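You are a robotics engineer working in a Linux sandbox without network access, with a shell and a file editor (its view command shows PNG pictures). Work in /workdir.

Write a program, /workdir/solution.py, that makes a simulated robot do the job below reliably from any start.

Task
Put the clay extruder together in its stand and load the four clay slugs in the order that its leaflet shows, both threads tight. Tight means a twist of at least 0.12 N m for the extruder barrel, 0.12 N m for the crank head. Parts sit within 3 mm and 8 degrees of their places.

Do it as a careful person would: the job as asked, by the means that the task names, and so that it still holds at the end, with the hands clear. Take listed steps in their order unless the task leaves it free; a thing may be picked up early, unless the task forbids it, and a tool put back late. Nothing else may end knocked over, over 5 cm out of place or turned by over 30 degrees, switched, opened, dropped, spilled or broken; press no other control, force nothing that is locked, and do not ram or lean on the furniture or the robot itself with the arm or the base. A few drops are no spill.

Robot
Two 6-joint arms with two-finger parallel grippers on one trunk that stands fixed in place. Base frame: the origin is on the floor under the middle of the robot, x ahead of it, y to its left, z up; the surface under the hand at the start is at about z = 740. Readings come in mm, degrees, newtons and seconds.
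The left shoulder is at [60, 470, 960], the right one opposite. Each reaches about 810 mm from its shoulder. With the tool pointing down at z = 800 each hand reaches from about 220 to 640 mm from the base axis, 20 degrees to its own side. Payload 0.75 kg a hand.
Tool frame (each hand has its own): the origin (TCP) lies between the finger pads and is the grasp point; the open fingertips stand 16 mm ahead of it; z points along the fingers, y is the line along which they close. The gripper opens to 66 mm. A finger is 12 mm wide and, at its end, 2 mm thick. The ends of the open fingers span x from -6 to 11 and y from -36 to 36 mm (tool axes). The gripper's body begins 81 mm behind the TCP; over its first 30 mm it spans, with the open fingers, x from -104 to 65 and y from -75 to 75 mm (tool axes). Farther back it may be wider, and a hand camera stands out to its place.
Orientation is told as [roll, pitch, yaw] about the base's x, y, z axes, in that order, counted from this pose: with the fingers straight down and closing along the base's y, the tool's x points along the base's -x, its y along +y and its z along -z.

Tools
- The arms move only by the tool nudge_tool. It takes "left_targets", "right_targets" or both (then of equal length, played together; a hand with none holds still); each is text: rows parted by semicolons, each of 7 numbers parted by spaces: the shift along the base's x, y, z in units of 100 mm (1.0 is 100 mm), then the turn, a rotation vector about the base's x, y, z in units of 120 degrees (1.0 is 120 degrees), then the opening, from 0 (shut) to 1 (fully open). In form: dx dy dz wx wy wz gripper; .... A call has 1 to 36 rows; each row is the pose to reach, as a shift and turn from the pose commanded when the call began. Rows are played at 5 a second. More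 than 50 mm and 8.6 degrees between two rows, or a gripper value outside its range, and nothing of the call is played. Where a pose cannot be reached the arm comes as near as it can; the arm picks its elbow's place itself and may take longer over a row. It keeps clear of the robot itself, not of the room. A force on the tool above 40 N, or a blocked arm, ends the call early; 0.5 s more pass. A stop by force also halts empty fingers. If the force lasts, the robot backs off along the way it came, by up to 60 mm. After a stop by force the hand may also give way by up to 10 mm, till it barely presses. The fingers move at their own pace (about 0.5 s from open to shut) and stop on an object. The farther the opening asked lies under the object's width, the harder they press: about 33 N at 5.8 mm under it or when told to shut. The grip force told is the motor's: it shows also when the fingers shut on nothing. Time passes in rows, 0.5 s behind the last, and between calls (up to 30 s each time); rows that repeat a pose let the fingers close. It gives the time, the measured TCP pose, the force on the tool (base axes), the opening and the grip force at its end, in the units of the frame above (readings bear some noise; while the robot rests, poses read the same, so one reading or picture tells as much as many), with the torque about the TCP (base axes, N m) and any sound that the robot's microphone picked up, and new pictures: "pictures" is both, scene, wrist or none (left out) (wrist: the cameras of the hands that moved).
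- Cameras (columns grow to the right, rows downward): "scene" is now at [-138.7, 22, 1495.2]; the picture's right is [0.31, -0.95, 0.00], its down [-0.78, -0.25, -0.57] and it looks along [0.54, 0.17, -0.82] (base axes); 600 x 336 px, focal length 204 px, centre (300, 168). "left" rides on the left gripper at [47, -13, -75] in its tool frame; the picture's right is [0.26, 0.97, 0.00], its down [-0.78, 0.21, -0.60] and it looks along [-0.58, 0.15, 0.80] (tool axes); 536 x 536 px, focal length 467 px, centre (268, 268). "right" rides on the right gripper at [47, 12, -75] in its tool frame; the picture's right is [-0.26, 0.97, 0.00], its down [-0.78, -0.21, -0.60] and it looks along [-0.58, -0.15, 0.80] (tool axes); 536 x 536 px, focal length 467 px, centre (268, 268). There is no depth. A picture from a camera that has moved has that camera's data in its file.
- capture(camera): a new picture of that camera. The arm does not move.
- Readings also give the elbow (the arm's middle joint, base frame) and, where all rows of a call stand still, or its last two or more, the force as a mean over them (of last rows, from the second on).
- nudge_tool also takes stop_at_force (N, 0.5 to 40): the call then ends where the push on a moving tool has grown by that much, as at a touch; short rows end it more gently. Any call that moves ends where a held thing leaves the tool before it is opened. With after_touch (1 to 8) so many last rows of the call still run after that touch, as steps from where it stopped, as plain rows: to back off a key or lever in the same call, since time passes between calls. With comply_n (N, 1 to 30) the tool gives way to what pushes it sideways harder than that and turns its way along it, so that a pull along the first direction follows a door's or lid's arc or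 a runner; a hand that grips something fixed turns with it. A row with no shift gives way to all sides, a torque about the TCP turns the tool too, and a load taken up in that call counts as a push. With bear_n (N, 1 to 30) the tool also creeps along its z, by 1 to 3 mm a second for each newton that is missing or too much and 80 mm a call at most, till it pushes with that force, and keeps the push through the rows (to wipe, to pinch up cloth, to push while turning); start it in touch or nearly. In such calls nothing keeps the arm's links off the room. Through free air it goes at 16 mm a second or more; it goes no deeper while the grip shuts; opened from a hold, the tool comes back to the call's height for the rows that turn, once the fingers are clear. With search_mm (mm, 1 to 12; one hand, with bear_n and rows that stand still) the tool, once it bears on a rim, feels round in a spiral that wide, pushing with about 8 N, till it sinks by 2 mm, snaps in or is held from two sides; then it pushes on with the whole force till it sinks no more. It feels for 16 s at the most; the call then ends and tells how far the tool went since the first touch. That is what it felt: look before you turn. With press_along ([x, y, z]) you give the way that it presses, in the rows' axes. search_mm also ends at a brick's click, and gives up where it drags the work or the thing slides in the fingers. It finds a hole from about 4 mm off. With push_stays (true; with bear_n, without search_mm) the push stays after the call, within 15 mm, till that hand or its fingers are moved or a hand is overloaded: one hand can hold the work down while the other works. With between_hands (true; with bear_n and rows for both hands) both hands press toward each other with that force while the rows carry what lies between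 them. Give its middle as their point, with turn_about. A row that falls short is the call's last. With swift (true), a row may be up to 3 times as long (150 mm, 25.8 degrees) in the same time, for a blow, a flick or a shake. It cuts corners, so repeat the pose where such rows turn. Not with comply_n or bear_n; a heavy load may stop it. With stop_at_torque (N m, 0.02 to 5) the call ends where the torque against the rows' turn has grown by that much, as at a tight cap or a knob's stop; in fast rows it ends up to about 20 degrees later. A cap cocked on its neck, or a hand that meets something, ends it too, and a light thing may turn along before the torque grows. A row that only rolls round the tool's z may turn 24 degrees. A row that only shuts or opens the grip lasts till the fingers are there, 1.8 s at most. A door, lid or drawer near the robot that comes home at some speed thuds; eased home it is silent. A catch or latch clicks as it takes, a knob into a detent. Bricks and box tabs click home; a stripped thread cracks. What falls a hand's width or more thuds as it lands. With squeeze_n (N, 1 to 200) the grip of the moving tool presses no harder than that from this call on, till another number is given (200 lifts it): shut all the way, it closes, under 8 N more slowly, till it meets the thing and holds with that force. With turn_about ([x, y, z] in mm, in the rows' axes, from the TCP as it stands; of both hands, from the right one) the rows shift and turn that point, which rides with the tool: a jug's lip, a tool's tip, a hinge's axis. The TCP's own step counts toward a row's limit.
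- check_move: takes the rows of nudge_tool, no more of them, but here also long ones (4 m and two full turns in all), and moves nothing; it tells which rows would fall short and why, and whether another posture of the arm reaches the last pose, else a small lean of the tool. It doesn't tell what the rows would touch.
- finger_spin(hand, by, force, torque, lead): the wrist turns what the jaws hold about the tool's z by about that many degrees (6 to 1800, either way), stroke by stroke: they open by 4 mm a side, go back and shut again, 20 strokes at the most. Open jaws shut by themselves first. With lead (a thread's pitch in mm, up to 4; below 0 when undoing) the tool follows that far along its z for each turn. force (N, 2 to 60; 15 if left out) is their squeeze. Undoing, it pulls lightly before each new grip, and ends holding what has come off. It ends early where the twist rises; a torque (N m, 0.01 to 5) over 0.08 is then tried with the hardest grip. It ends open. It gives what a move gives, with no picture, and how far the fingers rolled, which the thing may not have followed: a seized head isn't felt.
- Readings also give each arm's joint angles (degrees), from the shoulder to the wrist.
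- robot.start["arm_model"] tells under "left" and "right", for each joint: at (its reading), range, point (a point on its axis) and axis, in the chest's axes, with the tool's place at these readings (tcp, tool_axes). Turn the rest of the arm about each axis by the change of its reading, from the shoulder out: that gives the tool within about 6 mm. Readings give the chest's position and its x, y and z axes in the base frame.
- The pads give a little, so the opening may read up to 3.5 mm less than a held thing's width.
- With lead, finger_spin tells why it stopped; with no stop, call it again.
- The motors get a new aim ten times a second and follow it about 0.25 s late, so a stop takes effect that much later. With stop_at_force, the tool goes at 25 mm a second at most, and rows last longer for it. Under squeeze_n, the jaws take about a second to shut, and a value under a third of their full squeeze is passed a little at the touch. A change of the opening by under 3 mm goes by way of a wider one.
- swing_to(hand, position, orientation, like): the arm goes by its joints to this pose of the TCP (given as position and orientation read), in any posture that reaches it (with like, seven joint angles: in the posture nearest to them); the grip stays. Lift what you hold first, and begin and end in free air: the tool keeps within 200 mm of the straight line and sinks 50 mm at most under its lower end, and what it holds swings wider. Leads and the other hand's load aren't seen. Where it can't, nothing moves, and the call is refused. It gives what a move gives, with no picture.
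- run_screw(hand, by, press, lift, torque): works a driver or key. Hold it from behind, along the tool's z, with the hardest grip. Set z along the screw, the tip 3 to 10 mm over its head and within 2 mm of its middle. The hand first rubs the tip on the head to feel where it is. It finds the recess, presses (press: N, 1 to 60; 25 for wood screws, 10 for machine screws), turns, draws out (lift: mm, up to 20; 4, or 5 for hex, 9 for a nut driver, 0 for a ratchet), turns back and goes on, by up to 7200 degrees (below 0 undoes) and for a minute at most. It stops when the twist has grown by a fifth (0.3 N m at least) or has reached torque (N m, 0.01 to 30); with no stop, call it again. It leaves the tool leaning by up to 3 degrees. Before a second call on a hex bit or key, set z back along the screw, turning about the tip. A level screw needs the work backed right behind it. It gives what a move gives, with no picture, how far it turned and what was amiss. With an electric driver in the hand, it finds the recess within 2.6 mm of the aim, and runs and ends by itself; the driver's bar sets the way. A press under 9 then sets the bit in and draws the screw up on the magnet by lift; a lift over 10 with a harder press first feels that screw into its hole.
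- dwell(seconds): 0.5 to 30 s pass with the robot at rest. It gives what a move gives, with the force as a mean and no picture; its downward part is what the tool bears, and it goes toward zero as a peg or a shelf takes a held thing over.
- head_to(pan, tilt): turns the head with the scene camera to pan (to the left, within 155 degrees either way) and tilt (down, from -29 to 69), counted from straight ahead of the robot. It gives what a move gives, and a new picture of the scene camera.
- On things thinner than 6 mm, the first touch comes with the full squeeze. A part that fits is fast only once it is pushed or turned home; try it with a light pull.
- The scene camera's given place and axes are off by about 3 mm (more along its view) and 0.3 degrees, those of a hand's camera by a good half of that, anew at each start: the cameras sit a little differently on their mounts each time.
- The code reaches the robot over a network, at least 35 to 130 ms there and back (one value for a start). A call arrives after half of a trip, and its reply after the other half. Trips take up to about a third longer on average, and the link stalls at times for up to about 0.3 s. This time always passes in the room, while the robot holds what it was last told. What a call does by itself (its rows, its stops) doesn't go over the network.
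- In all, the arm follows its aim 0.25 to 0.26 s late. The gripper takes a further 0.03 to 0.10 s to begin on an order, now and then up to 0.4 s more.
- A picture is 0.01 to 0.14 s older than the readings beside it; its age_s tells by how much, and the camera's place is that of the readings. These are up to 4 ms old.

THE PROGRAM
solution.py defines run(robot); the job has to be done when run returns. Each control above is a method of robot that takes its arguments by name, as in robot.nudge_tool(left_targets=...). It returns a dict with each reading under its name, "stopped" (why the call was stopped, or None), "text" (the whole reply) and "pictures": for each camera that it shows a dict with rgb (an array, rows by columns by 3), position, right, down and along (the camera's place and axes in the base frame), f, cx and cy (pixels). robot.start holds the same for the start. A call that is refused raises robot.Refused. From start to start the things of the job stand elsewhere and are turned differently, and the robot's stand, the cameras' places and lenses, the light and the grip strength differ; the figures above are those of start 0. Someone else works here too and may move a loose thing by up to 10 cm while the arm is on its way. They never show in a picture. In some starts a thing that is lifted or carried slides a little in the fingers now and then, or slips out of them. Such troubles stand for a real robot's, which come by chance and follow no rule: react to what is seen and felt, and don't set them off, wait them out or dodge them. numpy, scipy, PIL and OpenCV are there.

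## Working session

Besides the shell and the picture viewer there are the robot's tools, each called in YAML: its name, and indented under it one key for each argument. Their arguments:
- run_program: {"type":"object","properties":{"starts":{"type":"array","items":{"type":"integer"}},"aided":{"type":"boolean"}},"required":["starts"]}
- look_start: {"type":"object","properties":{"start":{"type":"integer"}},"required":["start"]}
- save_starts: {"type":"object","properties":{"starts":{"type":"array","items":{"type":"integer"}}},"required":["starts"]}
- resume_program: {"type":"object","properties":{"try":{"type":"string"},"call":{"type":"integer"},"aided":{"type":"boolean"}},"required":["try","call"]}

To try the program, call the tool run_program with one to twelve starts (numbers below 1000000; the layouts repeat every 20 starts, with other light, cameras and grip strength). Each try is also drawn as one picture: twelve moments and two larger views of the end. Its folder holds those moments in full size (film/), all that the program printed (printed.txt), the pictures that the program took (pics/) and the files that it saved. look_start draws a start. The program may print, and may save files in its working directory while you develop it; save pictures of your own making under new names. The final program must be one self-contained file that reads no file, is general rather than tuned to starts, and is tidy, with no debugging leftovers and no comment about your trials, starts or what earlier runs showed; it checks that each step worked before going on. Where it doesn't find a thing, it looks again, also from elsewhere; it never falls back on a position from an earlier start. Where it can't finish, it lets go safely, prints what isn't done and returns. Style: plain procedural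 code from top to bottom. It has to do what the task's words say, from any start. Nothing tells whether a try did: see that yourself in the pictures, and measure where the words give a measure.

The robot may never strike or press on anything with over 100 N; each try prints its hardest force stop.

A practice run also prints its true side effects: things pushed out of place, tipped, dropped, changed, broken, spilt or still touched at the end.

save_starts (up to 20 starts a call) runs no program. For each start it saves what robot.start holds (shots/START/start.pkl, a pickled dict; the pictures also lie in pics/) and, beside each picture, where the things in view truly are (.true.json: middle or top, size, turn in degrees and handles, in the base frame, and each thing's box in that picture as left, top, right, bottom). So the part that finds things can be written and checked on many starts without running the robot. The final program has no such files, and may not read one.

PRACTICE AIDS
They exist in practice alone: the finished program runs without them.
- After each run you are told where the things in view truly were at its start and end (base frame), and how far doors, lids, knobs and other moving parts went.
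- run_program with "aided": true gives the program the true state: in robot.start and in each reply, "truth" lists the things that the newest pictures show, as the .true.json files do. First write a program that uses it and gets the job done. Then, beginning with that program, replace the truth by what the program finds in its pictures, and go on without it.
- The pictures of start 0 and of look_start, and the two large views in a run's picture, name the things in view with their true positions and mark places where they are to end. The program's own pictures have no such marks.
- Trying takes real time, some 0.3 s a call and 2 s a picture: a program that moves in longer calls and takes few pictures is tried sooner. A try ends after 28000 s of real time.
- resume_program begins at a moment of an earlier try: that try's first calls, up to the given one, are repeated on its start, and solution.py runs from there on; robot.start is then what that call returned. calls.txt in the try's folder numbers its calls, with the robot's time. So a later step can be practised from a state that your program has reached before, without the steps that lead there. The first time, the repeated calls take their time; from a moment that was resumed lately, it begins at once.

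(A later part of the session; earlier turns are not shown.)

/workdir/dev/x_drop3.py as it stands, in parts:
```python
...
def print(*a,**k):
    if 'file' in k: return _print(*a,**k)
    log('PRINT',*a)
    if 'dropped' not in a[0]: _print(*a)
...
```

```bash
cd /workdir; for d in runs/040_*; do echo "== $d"; grep -E "twists|measure_seat|poke|PRINT|STOP|TEXT" $d/log.txt | awk '{ if ($3=="twists") {last=$0} else { if ($3=="measure_seat" && last!="") {n=split(last,a," "); s=""; for(i=(n>16?n-13:4);i<=n;i++) s=s" "a[i]; print "   last twists:" s, "| seat", $(NF-1), $NF; last=""} else if ($3!="measure_seat") print substr($0,1,170) } }' | grep -v "is put together"; echo "   strokes: $(grep -c ' stroke ' $d/log.txt)"; done
```

```text
== runs/040_start241
  58  141.7   fit measure_seat share 0.89 n 425 p [424.4 -11.2 781.5] r [-0.1 -0.3  0.9] sd [0.1 0.1 0.2 0.1 0.1 0.1] from [423.6 -11.  782.1]
  58  141.7   fit measure_seat share 0.90 n 119 p [424.4 -11.3 782.2] r [ 0.2 -0.5 58.9] sd [0.2 0.2 0.2 0.6 0.5 1.6] from [424.4 -11.2 781.5]
  70  170.4 STOP nudge_tool stopped in row 18 (right hand): the held thing left the tool; the commanded pose is now the measured one
  70  170.4 TEXT nudge_tool stopped in row 18 (right hand): the held thing left the tool; the commanded pose is now the measured one
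  71  171.3 PRINT die: the right arm was stopped: stopped in row 18 (right hand): the held thing left the tool; the commanded pose is now the measured one
  76  183.7 PRINT die: the die doesn't show in the bore
 281  562.6   fit measure_seat share 0.94 n 452 p [423.8 -11.3 790.4] r [-0.4 -0.  31.9] sd [0.1 0.1 0.2 0.1 0.1 0.1] from [423.6 -11.  790.8]
 281  562.6   fit measure_seat share 0.80 n 189 p [423.7 -11.5 790.8] r [-0.1 -0.1 31.9] sd [0.2 0.2 0.2 0.1 0.1 0. ] from [423.8 -11.3 790.4]
   last twists: 6 1 16 14 16 15 22 18 24 18 26 23 37 32 | seat 0.43 0.30)
 395  807.0 poke  right [-0. -0. -3.] 4
 442  912.2 poke  left [-0. -0. -3.] 4
 659 1328.2   fit measure_seat share 0.88 n 442 p [422.9 -12.2 865.4] r [-0.1  0.2 32.5] sd [0.2 0.2 0.4 0.1 0.1 0.2] from [423.6 -11.  865.6]
 659 1328.2   fit measure_seat share 0.95 n 232 p [423.1 -12.1 865.6] r [-0.   0.2 36.1] sd [0.1 0.1 0.2 0.1 0.1 0.4] from [422.9 -12.2 865.4]
   last twists: 22 19 23 19 22 19 34 31 | seat 0.23 0.08)
   strokes: 12
== runs/040_start243
  79  214.2   fit measure_seat share 0.93 n 436 p [476.7  -9.8 780.6] r [ 0.1 -0.5  0.6] sd [0.1 0.1 0.2 0.1 0.1 0.1] from [475.  -10.5 782.2]
  79  214.2   fit measure_seat share 0.93 n 118 p [476.7  -9.9 781.4] r [ 0.4 -1.  -0.5] sd [0.2 0.2 0.2 0.6 0.5 1.5] from [476.7  -9.8 780.6]
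 325  698.5   fit measure_seat share 0.94 n 463 p [475.7 -10.7 790.5] r [ 0.1 -0.7 35. ] sd [0.1 0.1 0.2 0.1 0.1 0.1] from [475.  -10.5 790.9]
 325  698.5   fit measure_seat share 0.87 n 192 p [475.6 -10.9 791.5] r [ 0.2 -0.8 35. ] sd [0.2 0.1 0.2 0.1 0.2 0. ] from [475.7 -10.7 790.5]
   last twists: 15 12 24 18 19 17 38 38 | seat 1.06 0.18)
 740 1538.4   fit measure_seat share 0.91 n 446 p [474.3 -11.5 866.4] r [   0.3    0.2 -142.7] sd [0.2 0.2 0.4 0.1 0.1 0.1] from [475.  -10.5 865.7]
 740 1538.4   fit measure_seat share 0.98 n 236 p [474.4 -11.6 866.1] r [   0.2    0.2 -139.9] sd [0.1 0.1 0.2 0.1 0.1 0.4] from [474.3 -11.5 866.4]
   last twists: 28 24 | seat -0.33 0.09)
   strokes: 24
== runs/040_start244
  61  148.3   fit measure_seat share 0.97 n 420 p [425.5  87.9 780. ] r [-0.2 -0.5  0.7] sd [0.1 0.1 0.2 0.1 0.1 0.1] from [423.   88.6 781.9]
  61  148.3   fit measure_seat share 0.90 n 119 p [425.4  88.  780.9] r [-0.6 -0.8  3.1] sd [0.2 0.2 0.2 0.6 0.5 1.5] from [425.5  87.9 780. ]
 247  459.2   fit measure_seat share 0.95 n 462 p [425.   88.5 788.9] r [ 0.1 -0.3 16.4] sd [0.1 0.1 0.2 0.1 0.1 0.1] from [423.   88.6 790.6]
 247  459.2   fit measure_seat share 0.83 n 193 p [425.   88.7 789.3] r [-0.2 -0.3 16.4] sd [0.2 0.1 0.2 0.1 0.2 0. ] from [425.   88.5 788.9]
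   last twists: 4 8 3 8 9 11 20 21 25 25 29 27 29 30 | seat 0.39 0.26)
 567 1055.2   fit measure_seat share 0.90 n 447 p [422.1  89.5 865. ] r [  -0.3    0.4 -133.6] sd [0.2 0.2 0.4 0.1 0.1 0.2] from [423.   88.6 865.4]
 567 1055.2   fit measure_seat share 0.94 n 192 p [422.1  89.4 865.3] r [  -0.2    0.4 -133.4] sd [0.2 0.1 0.2 0.1 0.1 0.2] from [422.1  89.5 865. ]
   last twists: 18 18 23 22 29 28 29 28 34 33 | seat 0.28 0.08)
   strokes: 11
== runs/040_start246
  56  129.3   fit measure_seat share 0.91 n 431 p [474.9  36.2 781. ] r [ 0.1 -0.4 -0. ] sd [0.1 0.1 0.2 0.1 0.1 0.1] from [474.   36.2 781.7]
  56  129.3   fit measure_seat share 0.88 n 118 p [474.9  36.1 781.6] r [ 0.4 -0.4 -0.4] sd [0.2 0.2 0.2 0.6 0.5 1.6] from [474.9  36.2 781. ]
 288  540.5   fit measure_seat share 0.90 n 468 p [474.   35.4 789.4] r [ -0.7  -0.9 -44.7] sd [0.1 0.1 0.2 0.1 0.1 0.1] from [474.   36.2 790.4]
 288  540.5   fit measure_seat share 0.80 n 194 p [473.9  35.5 790.5] r [ -0.8  -1.1 -44.7] sd [0.2 0.1 0.2 0.1 0.2 0. ] from [474.   35.4 789.4]
   last twists: -1 3 5 3 2 8 17 17 23 20 16 16 42 36 | seat 1.13 0.14)
 688 1328.7   fit measure_seat share 0.83 n 461 p [473.2  37.4 866. ] r [ 0.2  1.  35.5] sd [0.3 0.2 0.4 0.1 0.1 0.2] from [474.   36.2 865.2]
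 688 1328.7   fit measure_seat share 0.92 n 197 p [473.3  37.4 865.1] r [ 0.2  0.7 41.5] sd [0.2 0.1 0.2 0.1 0.1 0.2] from [473.2  37.4 866. ]
   last twists: 30 25 35 32 | seat -0.88 0.29)
   strokes: 22
== runs/040_start248
  56  134.4   fit measure_seat share 0.96 n 434 p [374.3 -17.5 781.9] r [ 0.1 -0.4  0. ] sd [0.1 0.1 0.2 0.1 0.1 0.1] from [373.4 -16.1 781.6]
  56  134.4   fit measure_seat share 0.92 n 118 p [374.1 -17.5 782.7] r [-0.3 -1.1 -1.1] sd [0.2 0.2 0.2 0.5 0.5 1.7] from [374.3 -17.5 781.9]
 258  488.5   fit measure_seat share 0.93 n 447 p [374.1 -16.8 789.2] r [ -0.5   0.1 -24.2] sd [0.1 0.1 0.2 0.1 0.1 0.1] from [373.4 -16.1 790.3]
 258  488.5   fit measure_seat share 0.78 n 189 p [374.  -16.8 789.6] r [ -0.5  -0.  -24.2] sd [0.2 0.2 0.2 0.1 0.1 0. ] from [374.1 -16.8 789.2]
   last twists: 25 23 27 23 42 39 | seat 0.42 0.11)
 609 1207.5   fit measure_seat share 0.88 n 460 p [372.4 -15.5 865.1] r [ 0.1  0.4 23. ] sd [0.2 0.2 0.4 0.1 0.1 0.2] from [373.4 -16.1 865.1]
 609 1207.5   fit measure_seat share 0.93 n 193 p [372.7 -15.4 865. ] r [ 0.2  0.5 33. ] sd [0.1 0.1 0.2 0.1 0.1 0.2] from [372.4 -15.5 865.1]
   last twists: 10 24 21 23 24 23 24 18 17 26 25 | seat -0.12 0.06)
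   strokes: 12
== runs/040_start250
  69  153.3   fit measure_seat share 0.91 n 432 p [416.2  87.9 781. ] r [ 0.4 -0.4  0.3] sd [0.1 0.1 0.2 0.1 0.1 0.1] from [415.2  87.2 781.9]
  69  153.3   fit measure_seat share 0.89 n 116 p [416.2  87.9 781.5] r [-0.2 -0.5 58.1] sd [0.2 0.2 0.2 0.6 0.6 1.7] from [416.2  87.9 781. ]
 270  505.7   fit measure_seat share 0.89 n 469 p [417.4  87.1 788.2] r [ -0.2  -0.4 -31.8] sd [0.1 0.1 0.2 0.1 0.1 0.1] from [415.2  87.2 790.6]
 270  505.7   fit measure_seat share 0.76 n 196 p [417.3  87.2 789. ] r [ -0.3  -0.5 -31.8] sd [0.2 0.1 0.2 0.1 0.2 0. ] from [417.4  87.1 788.2]
   last twists: 15 13 20 16 22 20 29 19 47 42 | seat 0.79 0.11)
 355  708.2 PRINT pink: the pink is no longer where it was
 636 1231.5   fit measure_seat share 0.84 n 451 p [414.7  87.3 865.2] r [ 0.4  0.5 44.6] sd [0.2 0.2 0.4 0.1 0.1 0.2] from [415.2  87.2 865.4]
 636 1231.5   fit measure_seat share 0.93 n 194 p [414.8  87.3 865.1] r [ 0.3  0.3 45.6] sd [0.2 0.1 0.2 0.1 0.1 0.2] from [414.7  87.3 865.2]
   last twists: 14 10 28 22 31 30 | seat -0.06 0.15)
   strokes: 12
== runs/040_start251
  65  145.4   fit measure_seat share 0.89 n 428 p [374.6 -65.7 781.7] r [-0.2 -0.6 -0.2] sd [0.1 0.1 0.2 0.1 0.1 0.1] from [373.6 -64.8 781.8]
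  65  145.4   fit measure_seat share 0.89 n 118 p [374.6 -65.8 782.2] r [ 0.  -0.5 -0.9] sd [0.2 0.2 0.2 0.6 0.5 1.5] from [374.6 -65.7 781.7]
 292  501.8   fit measure_seat share 0.91 n 455 p [374.  -65.8 790.2] r [-0.5 -0.4 -1.4] sd [0.1 0.1 0.2 0.1 0.1 0.1] from [373.6 -64.8 790.5]
 292  501.8   fit measure_seat share 0.79 n 195 p [373.9 -66.  790.6] r [-0.2 -0.3 -1.4] sd [0.2 0.2 0.2 0.1 0.1 0. ] from [374.  -65.8 790.2]
   last twists: 13 13 15 14 23 23 26 22 26 26 32 28 32 27 | seat 0.40 0.31)
 675 1183.4   fit measure_seat share 0.90 n 446 p [372.3 -66.3 865.4] r [ 0.4 -0.2 27.3] sd [0.2 0.2 0.4 0.1 0.1 0.1] from [373.6 -64.8 865.3]
 675 1183.4   fit measure_seat share 0.90 n 243 p [372.3 -66.2 866. ] r [ 0.2 -0.3 28.5] sd [0.1 0.1 0.2 0.1 0.1 0.3] from [372.3 -66.3 865.4]
   last twists: 11 10 17 15 24 23 24 22 28 26 27 25 27 25 | seat 0.60 0.24)
   strokes: 10
== runs/040_start253
  56  130.9   fit measure_seat share 0.88 n 431 p [424.8  82.7 782.5] r [-0.1  0.1 -0.1] sd [0.1 0.1 0.2 0.1 0.1 0.1] from [424.8  83.  781.6]
  56  130.9   fit measure_seat share 0.88 n 119 p [424.8  82.6 783. ] r [-0.1  0.5 57.9] sd [0.2 0.2 0.2 0.5 0.5 1.8] from [424.8  82.7 782.5]
 260  481.9   fit measure_seat share 0.90 n 470 p [426.5  83.1 788.8] r [ 0.  -0.2 15.7] sd [0.1 0.1 0.2 0.1 0.1 0.1] from [424.8  83.  790.3]
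 260  481.9   fit measure_seat share 0.73 n 190 p [426.4  83.4 789.6] r [-0.2 -0.1 15.7] sd [0.2 0.1 0.2 0.1 0.2 0. ] from [426.5  83.1 788.8]
   last twists: 13 11 14 11 18 19 21 20 27 27 29 28 36 33 | seat 0.83 0.33)
 598 1113.7   fit measure_seat share 0.89 n 453 p [425.1  85.2 864.1] r [-0.1  1.1 42.7] sd [0.2 0.2 0.4 0.1 0.1 0.1] from [424.8  83.  865.1]
 598 1113.7   fit measure_seat share 0.94 n 190 p [424.7  84.8 865. ] r [ 0.1  0.6 44. ] sd [0.2 0.1 0.2 0.1 0.1 0.2] from [425.1  85.2 864.1]
   last twists: 16 10 32 24 32 28 34 33 | seat 0.85 0.50)
   strokes: 11
== runs/040_start255
  60  145.1   fit measure_seat share 0.92 n 422 p [ 428.1 -116.2  781.8] r [-0.2 -0.2  0.1] sd [0.1 0.1 0.2 0.1 0.1 0.1] from [ 428.3 -115.1  781.4]
  60  145.1   fit measure_seat share 0.91 n 117 p [ 428.2 -116.3  782.1] r [ 0.1 -0.3 56.9] sd [0.2 0.2 0.2 0.6 0.5 1.5] from [ 428.1 -116.2  781.8]
 267  477.8   fit measure_seat share 0.93 n 470 p [ 428.3 -116.5  790.6] r [-0.3 -0.1 -5. ] sd [0.1 0.1 0.2 0.1 0.1 0.1] from [ 428.3 -115.1  790.1]
 267  477.8   fit measure_seat share 0.87 n 190 p [ 428.2 -116.6  790.1] r [-0.1 -0.1 -5. ] sd [0.2 0.1 0.2 0.1 0.2 0. ] from [ 428.3 -116.5  790.6]
   last twists: 20 13 17 11 18 20 19 17 24 22 34 28 29 29 | seat -0.47 0.20)
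 645 1201.2   fit measure_seat share 0.89 n 448 p [ 427.4 -116.7  864.7] r [  0.2  -0.1 132.2] sd [0.3 0.2 0.4 0.1 0.1 0.1] from [ 428.3 -115.1  864.9]
 645 1201.2   fit measure_seat share 0.93 n 186 p [ 427.5 -116.6  864.9] r [  0.    0.1 133.4] sd [0.2 0.1 0.2 0.1 0.1 0.2] from [ 427.4 -116.7  864.7]
   last twists: 18 15 22 20 26 24 29 26 31 26 32 32 | seat 0.20 0.23)
   strokes: 11
== runs/040_start256
  69  154.9   fit measure_seat share 0.95 n 421 p [479.8  83.2 781.8] r [ 0.2 -0.3 -0.5] sd [0.1 0.1 0.2 0.1 0.1 0.1] from [479.4  83.5 781.9]
  69  154.9   fit measure_seat share 0.95 n 117 p [479.8  83.2 782.3] r [ 0.  -0.9 57.3] sd [0.2 0.2 0.2 0.6 0.5 1.6] from [479.8  83.2 781.8]
 259  489.1   fit measure_seat share 0.90 n 472 p [481.4  82.7 789.3] r [-0.1 -0.5 18.1] sd [0.1 0.1 0.2 0.1 0.1 0.1] from [479.4  83.5 790.6]
 259  489.1   fit measure_seat share 0.78 n 191 p [481.4  82.8 789.9] r [-0.3 -0.5 18.1] sd [0.2 0.1 0.2 0.1 0.2 0. ] from [481.4  82.7 789.3]
   last twists: 6 6 8 7 3 6 13 11 25 24 22 21 42 37 | seat 0.58 0.23)
 615 1225.5   fit measure_seat share 0.91 n 464 p [479.6  83.9 864.8] r [ 0.1  0.3 36.8] sd [0.2 0.2 0.3 0.1 0.1 0.1] from [479.4  83.5 865.4]
 615 1225.5   fit measure_seat share 0.92 n 196 p [479.5  83.8 865.1] r [ 0.2  0.3 45.3] sd [0.2 0.1 0.2 0.1 0.1 0.2] from [479.6  83.9 864.8]
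   last twists: 9 19 16 25 23 22 21 31 27 35 30 | seat 0.32 0.16)
   strokes: 11
== runs/040_start257
  68  161.8   fit measure_seat share 0.93 n 429 p [425.9 -11.3 782.4] r [0.1 0.3 0.7] sd [0.1 0.1 0.2 0.1 0.1 0.1] from [426.4 -11.4 781.8]
  68  161.8   fit measure_seat share 0.92 n 119 p [425.9 -11.3 782.5] r [0.1 0.1 0.2] sd [0.2 0.2 0.2 0.5 0.5 1.5] from [425.9 -11.3 782.4]
 260  500.9   fit measure_seat share 0.94 n 456 p [426.  -11.6 791.1] r [-0.1  0.4 24.6] sd [0.1 0.1 0.2 0.1 0.1 0.1] from [426.4 -11.4 790.5]
 260  500.9   fit measure_seat share 0.81 n 194 p [425.8 -11.8 791.3] r [ 0.2  0.2 24.6] sd [0.2 0.2 0.2 0.1 0.1 0. ] from [426.  -11.6 791.1]
   last twists: 1 6 -1 6 4 2 3 7 15 10 25 23 37 34 | seat 0.19 0.33)
 635 1249.3   fit measure_seat share 0.92 n 447 p [426.1 -12.7 865.5] r [-0.1  0.6 33. ] sd [0.2 0.2 0.4 0.1 0.1 0.1] from [426.4 -11.4 865.3]
 635 1249.3   fit measure_seat share 0.91 n 235 p [426.2 -12.6 865.4] r [-0.   0.6 36.2] sd [0.1 0.1 0.2 0.1 0.1 0.4] from [426.1 -12.7 865.5]
   last twists: 23 23 29 27 | seat -0.17 0.06)
   strokes: 14
== runs/040_start259
  58  126.2   fit measure_seat share 0.96 n 427 p [427.6  85.3 781.7] r [ 0.  -0.4 -0. ] sd [0.1 0.1 0.2 0.1 0.1 0.1] from [426.7  85.2 781.8]
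  58  126.2   fit measure_seat share 0.92 n 119 p [427.5  85.3 782.1] r [ 0.5 -0.9 -0.3] sd [0.2 0.2 0.2 0.6 0.5 1.6] from [427.6  85.3 781.7]
 257  464.6   fit measure_seat share 0.93 n 459 p [428.6  84.2 788.7] r [-0.2 -0.4 -8.8] sd [0.1 0.1 0.2 0.1 0.1 0.1] from [426.7  85.2 790.5]
 257  464.6   fit measure_seat share 0.78 n 189 p [428.6  84.4 789.5] r [-0.5 -0.4 -8.8] sd [0.2 0.1 0.2 0.1 0.2 0. ] from [428.6  84.2 788.7]
   last twists: 2 4 3 10 20 21 24 19 26 20 29 25 29 22 | seat 0.74 0.30)
 591 1085.4   fit measure_seat share 0.90 n 455 p [427.1  86.1 864.3] r [  -1.    -0.2 -146.5] sd [0.3 0.2 0.4 0.1 0.1 0.1] from [426.7  85.2 865.3]
 591 1085.4   fit measure_seat share 0.94 n 191 p [426.9  85.9 865. ] r [  -0.6    0.1 -136.7] sd [0.2 0.1 0.2 0.1 0.1 0.2] from [427.1  86.1 864.3]
   last twists: 14 10 23 19 25 23 25 24 34 29 30 25 | seat 0.74 0.31)
   strokes: 11
```

View /workdir/runs/040_start241/film.png

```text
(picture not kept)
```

```bash
cd /workdir; for s in 243 246 257; do echo "== $s"; grep -E "twists| stroke |plan_strokes" runs/040_start$s/log.txt | cut -c1-170; done
```

```text
== 243
 147  398.4   plan_strokes  barrel -> (right 20 (-16.09 111.91))
 163  422.9   twists 3 -2 -0 -2 -4 -3 2 -3 1 -2 -5
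 163  422.9   stroke 128 turned 127 dev [-3.1 -1.  -1.5] [-0.2  0.2 -0.3] op 26.7
 182  455.0   twists 0 -1 -1 0 -11 2 1 2 -3 -4 -3
 182  455.0   stroke 128 turned 128 dev [-2.  -0.6 -1.8] [ 0.9  0.9 -0.6] op 26.8
 205  494.1   twists 2 1 -2 -3 -3 -2 -2 0 -2 3 0
 205  494.1   stroke 128 turned 128 dev [-1.4 -2.1 -1.1] [ 0.2  0.2 -0.2] op 26.6
 225  527.5   twists -7 -0 -1 2 -4 -6 -5 -7 -3 -5 -12
 225  527.5   stroke 128 turned 128 dev [-3.9 -0.5 -2. ] [ 0.   1.7 -0.9] op 26.6
 244  559.3   twists 0 3 -4 -7 6 3 -5 0 -1 -5 -5
 244  559.3   stroke 128 turned 128 dev [-0.9 -1.6 -1.5] [ 0.6  0.1 -0.5] op 26.6
 263  591.9   twists -0 -1 2 -4 -1 -2 -8 -5 -0 -3 -3
 263  591.9   stroke 128 turned 128 dev [-4.1 -0.7 -1.8] [-0.2  1.6 -0.8] op 26.9
 283  625.4   twists 1 2 4 7 -0 3 -3 -2 -0 -4 -4
 283  625.4   stroke 128 turned 128 dev [-1.1 -1.  -2.3] [ 0.7  0.5 -1.5] op 26.8
 303  659.0   twists 2 0 5 5 -3 4 -1 4 -2 0 7
 303  659.0   stroke 128 turned 128 dev [-0.5 -1.  -1.5] [ 0.7  0.1 -0.5] op 26.7
 320  688.3   twists 15 12 24 18 19 17 38 38
 320  688.3   stroke 128 turned 23 dev [-0.2 -0.2 -1.6] [ 0.1  0.2 -0.3] op 28.4
 483 1059.1   plan_strokes  crank -> (right 36 (-24.09 119.91))
 502 1096.3   twists 3 1 9 9 11 5 -4 -9 -7 -5 -2 -6
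 502 1096.3   stroke 144 turned 144 dev [-1.2 -2.7 -2.6] [ 1.6  0.6 -0.6] op 33.0
 516 1123.0   twists -0 4 -9
 516 1123.0   stroke 33 turned 32 dev [-1.5 -1.   0.2] [-1.1 -0.6  0.3] op 32.7
 538 1162.6   twists -9 4 8 1 2 2 4 -6 -4 -10 -8 3
 538 1162.6   stroke 144 turned 144 dev [-1.1 -2.9 -2.2] [ 2.   0.9 -0.3] op 33.4
 550 1186.2   twists -5 -8 -10
 550 1186.2   stroke 38 turned 35 dev [-1.6 -1.   0. ] [-1.1 -0.3  0.2] op 33.0
 571 1224.7   twists -3 -5 2 -5 -7 4 8 -4 -8 -7 -8 -2
 571 1224.7   stroke 144 turned 144 dev [-1.2 -2.3 -2.6] [ 2.4  1.5 -1. ] op 33.2
 583 1247.3   twists -4 -4 -6 0
 583 1247.3   stroke 40 turned 39 dev [-1.9 -1.2 -0. ] [-1.6  0.5  0.5] op 33.2
 604 1285.5   twists -0 2 3 -2 4 1 -7 -1 -10 -3 -5 -18
 604 1285.5   stroke 144 turned 144 dev [-2.2 -2.  -5.9] [ 1.1  1.3 -3.9] op 33.4
 615 1307.1   twists -4 1 -4
 615 1307.1   stroke 38 turned 35 dev [-1.3 -1.1  0. ] [-1.3 -0.5  0.5] op 32.9
 637 1348.8   twists -5 1 -2 -7 2 -8 -10 -5 4 -9 -7 -0
 637 1348.8   stroke 144 turned 144 dev [-1.8 -2.8 -1.9] [ 1.7  1.2 -0.2] op 33.2
 650 1373.0   twists 2 -1 2 6
 650 1373.0   stroke 40 turned 39 dev [-1.5 -0.7  0.1] [-1.   0.2  0.3] op 33.1
 675 1418.5   twists -5 8 6 6 7 3 3 -8 -2 6 1 -10
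 675 1418.5   stroke 144 turned 144 dev [-2.  -3.8 -2.3] [ 1.8  0.6 -0.6] op 33.1
 693 1448.4   twists -7 12 13 20 15 12 15 23 22
 693 1448.4   stroke 38 turned 35 dev [-1.9 -1.  -0.4] [-1.5  0.8 -0.2] op 33.2
 709 1481.6   twists 13 10 7 22 22
 709 1481.6   stroke 144 turned 19 dev [ 0.5 -0.2 -3.1] [ 0.8  0.5 -0.8] op 32.5
 725 1507.6   twists 27 24 26 26 14 14
 725 1507.6   stroke 144 turned 12 dev [ 1. -0. -4.] [ 1.3  0.9 -2. ] op 32.9
 735 1525.7   twists 28 24
 735 1525.7   stroke 144 turned 3 dev [-0.6  0.3 -0.6] [-0.6  0.4 -0.6] op 33.3
== 246
 111  247.9   plan_strokes  barrel -> (left 8 (-118.33 25.67))
 130  276.3   twists 3 2 1 1 -2 3 2 1 -1 3 -1 -1
 130  276.3   stroke 144 turned 144 dev [-0.7 -0.2 -1.4] [ 1.4  2.3 -0.4] op 28.5
 150  309.5   twists 6 4 0 2 5 1 1 1 -2 1 2 -1
 150  309.5   stroke 144 turned 144 dev [-1.1 -1.  -2.3] [-0.1  0.1 -0.7] op 27.7
 170  343.4   twists 3 2 -0 6 2 4 4 4 3 -3 -2 2
 170  343.4   stroke 144 turned 144 dev [-1.2  0.3 -4.1] [ 0.2  2.2 -3.4] op 26.6
 195  385.6   twists 2 1 5 2 7 1 2 1 4 2 1 1
 195  385.6   stroke 144 turned 144 dev [-0.9  0.1 -1.1] [ 0.3  1.7 -0.4] op 26.6
 215  419.2   twists 4 5 1 3 2 1 1 1 -2 4 4 3
 215  419.2   stroke 144 turned 144 dev [-1.5 -0.8 -1.2] [ 0.1  0.2 -0.5] op 26.7
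 238  457.5   twists 2 2 5 0 6 4 7 4 1 2 1 3
 238  457.5   stroke 144 turned 144 dev [-1.5 -0.9 -1.4] [-0.3  0.5 -0.7] op 26.5
 258  490.7   twists 4 2 2 -1 -1 4 -1 -3 -4 4 6 3
 258  490.7   stroke 144 turned 144 dev [-1.1 -1.  -2.6] [ 0.5  1.7 -1.8] op 26.6
 283  530.1   twists 1 3 -1 3 5 3 2 8 17 17 23 20 16 16 42 36
 283  530.1   stroke 144 turned 118 dev [-1.3 -0.3 -1.3] [-0.7  1.5 -0.6] op 26.7
 449  900.2   plan_strokes  crank -> (left 16 (-120.33 27.67))
 460  917.7   twists 1 5 -0 0 0 1
 460  917.7   stroke 74 turned 72 dev [-1.7  0.2 -0.3] [ 0.8  1.8 -0. ] op 32.8
 471  938.7   twists 1 6
 471  938.7   stroke 25 turned 24 dev [-0.3 -0.1 -0.1] [ 0.1  0.4 -0. ] op 32.9
 495  981.3   twists 3 2 6 3 2 3 -1 0 -2 2 -3 4 -4
 495  981.3   stroke 148 turned 148 dev [-2.4 -0.7 -1.3] [ 0.2  2.2 -0.4] op 33.0
 507 1003.5   twists 0 1 -2
 507 1003.5   stroke 33 turned 32 dev [-1.2 -0.1 -0.5] [-0.6  0.3 -0.2] op 33.0
 530 1044.8   twists 5 6 7 3 2 3 -2 2 -3 -4 -3 4 -4
 530 1044.8   stroke 148 turned 148 dev [-2.1 -1.7 -3.7] [ 0.5  1.8 -3. ] op 33.4
 541 1066.5   twists -2 -1 -1
 541 1066.5   stroke 34 turned 32 dev [-1.2  0.5 -0.2] [-0.4  0.8 -0.1] op 33.2
 564 1106.8   twists 5 3 4 2 1 6 3 2 4 -2 -1 -2 -4
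 564 1106.8   stroke 148 turned 148 dev [-2.3 -0.9 -3.2] [-0.   1.3 -2.1] op 33.3
 577 1130.3   twists -4 -2 -1
 577 1130.3   stroke 35 turned 32 dev [-0.4  0.9 -0.6] [-0.1  1.1 -0.3] op 32.5
 601 1172.0   twists 6 4 2 4 1 2 4 3 -2 -1 -1 5 -1
 601 1172.0   stroke 148 turned 148 dev [-1.6 -0.8 -3.2] [ 0.2  1.3 -2.1] op 33.0
 613 1194.2   twists 3 3 3
 613 1194.2   stroke 35 turned 36 dev [-0.6  0.3 -0.1] [-0.1  0.5  0.2] op 33.1
 634 1231.7   twists 9 4 5 -1 6 1 2 3 -4 3 -6 -1 -3
 634 1231.7   stroke 148 turned 148 dev [-2.  -0.4 -3.1] [-0.1  1.9 -1.7] op 33.0
 646 1254.8   twists 3 2 1
 646 1254.8   stroke 32 turned 32 dev [-1.2  0.1  0.1] [-0.4  0.6  0.3] op 33.1
 671 1296.6   twists 5 8 8 4 1 10 25 12 21 20 28 27 28 23 7
 671 1296.6   stroke 148 turned 100 dev [-2.2 -1.5 -1.9] [ 0.3  1.3 -0.6] op 32.8
 683 1318.4   twists 30 25 35 32
 683 1318.4   stroke 72 turned 7 dev [-0.4  0.1 -0.6] [ 0.   0.5 -0.3] op 32.7
== 257
 125  278.6   plan_strokes  barrel -> (right 0 (-101.63 204.37))
 157  327.0   twists 5 4 4 4 7 4 2 4 4 1 3 2 5 5 3 6 4 3 6 8 -1 2 4 5 10 7
 157  327.0   stroke 306 turned 303 dev [-0.6 -0.1 -3.6] [-0.1  0.6 -2. ] op 26.6
 193  385.5   twists 7 8 9 4 5 8 6 4 4 4 6 5 7 7 7 2 4 4 5 6 6 4 6 4 8 9
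 193  385.5   stroke 306 turned 303 dev [-2.1 -1.8 -2.3] [1.4 1.3 0.2] op 26.8
 228  443.1   twists 5 5 0 8 4 6 7 3 5 5 5 6 7 2 5 4 6 4 4 0 4 5 5 6 8 7
 228  443.1   stroke 306 turned 303 dev [-1.3 -0.7 -2.7] [1.  1.4 0.1] op 26.8
 255  491.5   twists 6 2 1 6 -1 6 4 2 3 7 15 10 25 23 37 34
 255  491.5   stroke 306 turned 146 dev [-0.6 -0.4 -2.6] [ 0.4  1.1 -0.8] op 26.5
 436  889.7   plan_strokes  crank -> (right 4 (-32.63 135.37))
 459  931.7   twists 7 4 2 2 2 1 4 3 2 3 4 5 1 4
 459  931.7   stroke 160 turned 160 dev [-0.8 -0.2 -4.2] [ 0.8  2.  -1.1] op 32.6
 483  974.5   twists 5 6 3 1 3 3 2 -0 2 6 2 3 5 5
 483  974.5   stroke 168 turned 168 dev [-0.3 -0.4 -1. ] [ 0.8  1.2 -0.1] op 33.1
 494  996.0   twists 5 4 4
 494  996.0   stroke 35 turned 31 dev [ 0.3  0.2 -0.2] [0.5 1.  0. ] op 33.0
 516 1034.0   twists 5 5 4 5 5 3 7 5 3 5 5 5 3 5
 516 1034.0   stroke 162 turned 160 dev [ 0.   0.1 -0.9] [ 1.2  1.  -0.4] op 32.7
 541 1077.8   twists 4 6 3 -0 5 6 8 2 3 3 3 5 4 1
 541 1077.8   stroke 168 turned 168 dev [-0.6 -0.5 -1.8] [ 0.8  0.7 -0.7] op 33.3
 553 1100.1   twists 5 8 5
 553 1100.1   stroke 37 turned 35 dev [-0.1 -0.3 -0.2] [ 0.2 -0.1 -0.1] op 33.2
 578 1144.0   twists 3 4 4 1 -1 3 3 2 1 6 3 5 0
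 578 1144.0   stroke 159 turned 156 dev [-1.6 -0.7 -0.9] [ 0.9  1.1 -0.3] op 32.7
 601 1184.2   twists 6 7 6 3 2 3 4 1 6 3 6 8 6 6
 601 1184.2   stroke 168 turned 167 dev [-2.5 -0.6 -5. ] [ 0.4  1.2 -4.6] op 33.2
 618 1211.8   twists 7 13 13 23 21 25 22 26 25
 618 1211.8   stroke 39 turned 35 dev [-0.5 -0.4 -0. ] [-0.1  0.1  0. ] op 33.1
 630 1237.8   twists 23 23 29 27
 630 1237.8   stroke 163 turned 7 dev [-0.1  0.3 -1.5] [ 0.1  0.4 -0.9] op 32.4
```

```bash
cd /workdir; python3 - <<'EOF'
import ast,glob,re,collections
src=''.join(open(f).read() for f in sorted(glob.glob('dev/src/*.py')))
for f in sorted(glob.glob('dev/src/*.py')):
    for i,l in enumerate(open(f),1):
        if len(l.rstrip())>120: print(f[8:],i,len(l.rstrip()))
t=ast.parse(src)
names=collections.Counter(n.id for n in ast.walk(t) if isinstance(n,ast.Name) and isinstance(n.ctx,ast.Load))
for n in t.body:
    ds=[n.name] if isinstance(n,(ast.FunctionDef,ast.ClassDef)) else [x.id for tg in getattr(n,'targets',[]) for x in ast.walk(tg) if isinstance(x,ast.Name)]
    for d in ds:
        if not names[d]: print('unused',d)
    if isinstance(n,ast.FunctionDef):
        used={x.id for x in ast.walk(n) if isinstance(x,ast.Name) and isinstance(x.ctx,ast.Load)}
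        st={x.id for x in ast.walk(n) if isinstance(x,ast.Name) and isinstance(x.ctx,ast.Store)}|{a.arg for a in n.args.args}
        if st-used-{'_'}: print(n.name,'unused local',st-used-{'_'})
        if not ast.get_docstring(n): print('nodoc',n.name,end='; ')
        tops={m.name for m in t.body if isinstance(m,ast.FunctionDef)}
        if st&tops: print(n.name,'shadows',st&tops)
EOF
cat dev/x_drop3.py
```

```text
00_head.py 88 122
10_parts.py 25 121
25_spot.py 65 121
25_spot.py 76 127
25_spot.py 95 124
25_spot.py 101 122
25_spot.py 110 124
30_arm.py 99 127
35_clear.py 95 126
50_find.py 40 123
50_find.py 95 121
50_find.py 106 128
50_find.py 146 125
50_find.py 191 130
50_find.py 192 122
50_find.py 203 124
60_handle.py 15 121
60_handle.py 42 124
60_handle.py 48 122
60_handle.py 149 122
60_handle.py 187 121
60_handle.py 189 124
60_handle.py 211 126
60_handle.py 214 129
60_handle.py 281 130
60_handle.py 282 125
65_check.py 23 121
65_check.py 34 134
65_check.py 65 121
65_check.py 68 123
65_check.py 72 124
65_check.py 114 136
70_screw.py 44 129
70_screw.py 54 125
70_screw.py 89 122
80_run.py 6 123
nodoc heading; nodoc wrapped; nodoc placed; nodoc raised; nodoc joined; nodoc sample; best_shift unused local {'offsets'}
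nodoc make_view; nodoc new_arm; nodoc take_readings; inverse shadows {'rise'}
nodoc straight; nodoc by_joints; nodoc fingers; nodoc best_fit; look_at shadows {'sight'}
nodoc nearer_arm; nodoc at_stand; nodoc mouth_place; nodoc set_fingers; nodoc shut_on; ways_to_turn shadows {'lower'}
unused run
nodoc run; RNG=np.random.default_rng(5);ARMED=[False];DROPPED={};DATA=[]
NAMES={'nozzle':'extruder nozzle','die':'die disc','barrel':'extruder barrel','piston':'brass piston','crank':'crank head',**{c:c+' clay slug' for c in SLUG_COLOURS}}
TRUTH={}
def note_truth():
    t=W.last.get('truth') or []
    t=t['things'] if isinstance(t,dict) else t
    for x in t: TRUTH[x['name']]=dict(x,n=W.n)
def truth_str(name):
    t=TRUTH.get(NAMES[name]);return t and 'n%d %s tilt %s'%(t['n'],t.get('centre'),t.get('tilt'))
_mv=move
def move(job,arm,poses,*a,**k):
    if ARMED[0] and arm['load']:
        ARMED[0]=False;name=arm['load']['name'];n=int(RNG.integers(1,max(len(poses)-6,2)));DROPPED[name]=W.n
        if n>30: _mv(job,arm,poses[:n-30]);poses=poses[n-30:];n=30
        Ra,pa=arm['aim']
        rows=[[*(q-pa)/100,*turn_of(S@Ra.T)/120,0.0 if i<n else 1.0] for i,(S,q) in enumerate(poses[:n+2])]
        r=job['robot'].nudge_tool(**{arm['side']+'_targets':'; '.join(' '.join('%.6f'%v for v in row) for row in rows)})
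        take_readings(arm,r);take_over(job,arm);log('DROP',name,'row',n,'of',len(poses),tool_pose(arm)[1])
        raise Trouble('dropped')
    _mv(job,arm,poses,*a,**k);note_truth()
_hover=hover
def hover(job,arm,yaw):
    name=arm['load']['name']
    ARMED[0]=name not in DROPPED and RNG.random()<CHANCE.get(name,0.7)
    DROPPED.setdefault(name,None)
    return _hover(job,arm,yaw)
CHANCE=dict(nozzle=0.6,die=1.0,barrel=0.5)
def strip(v): return {k:x for k,x in v.items() if k!='smooth'}
def jobcopy(job): return pickle.loads(pickle.dumps({k:v for k,v in job.items() if k!='robot'}))
_sv=scene_view
def scene_view(job,*a,**k):
    v=_sv(job,*a,**k);note_truth();name=CUR[0]
    if DROPPED.get(name):
        log('TRUTH',name,truth_str(name));os.makedirs('drops',exist_ok=True)
        pickle.dump(dict(kind='scene',name=name,view=strip(v),job=jobcopy(job),truth=dict(TRUTH),n=W.n),open('drops/%04d.pkl'%W.n,'wb'))
    return v
_rec=recognise
def recognise(job,view,name):
    f=_rec(job,view,name)
    if DROPPED.get(name):
        t=TRUTH.get(NAMES[name]);log('RECOG',name,f and '%.2f %s'%(f['share'],middle_of(name,f['R'],f['p'])),'| in view' if t and t['n']==W.n else '| not in view')
        if f or t and t['n']==W.n: pickle.dump(dict(kind='hand',name=name,view=strip(view),job=jobcopy(job),truth=dict(TRUTH),n=W.n,fit=f),open('drops/%04d.pkl'%W.n,'wb'))
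    return f
CUR=[None]
class GiveUp(Exception): pass
_locate=locate
def locate(job,view,name):
    try: return _locate(job,view,name)
    except Trouble: raise GiveUp(name)
def body(robot):
    global RNG;RNG=np.random.default_rng(int(abs(robot.start['left_position'][0])*10)+SEED)
    job = dict(robot=robot, arms=[new_arm(robot.start, side) for side in ("left", "right")], working=None,
               stand=None, clutter=[], places={}, put_in=[], seats={}, fallen=set())
    for arm in job["arms"]: take_over(job, arm)
    survey(job);calibrate(job)
    for name in('nozzle','die','barrel',*job['order'],'piston','crank'):
        CUR[0]=name;n0=W.n
        try: add_part(job,name);ok='ok'
        except (Trouble,GiveUp) as e:
            ok='FAILED %r'%e;recover(job)
            if name not in job['put_in']: job['put_in'].append(name)
        if DROPPED.get(name) or ok!='ok': _print('RESULT',name,ok,'calls',W.n-n0,'' if ok=='ok' else truth_str(name))
        log('RESULT',name,ok)
        if ok!='ok' and name in('nozzle','barrel'): break
    for arm in job['arms']: park(job,arm)
def screw(job,name):
    measure_seat(job,job['working'],name)
def print(*a,**k):
    if 'file' in k: return _print(*a,**k)
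    log('PRINT',*a)
    if 'dropped' not in a[0]: _print(*a)
SEED=0
run=guarded(body)
```

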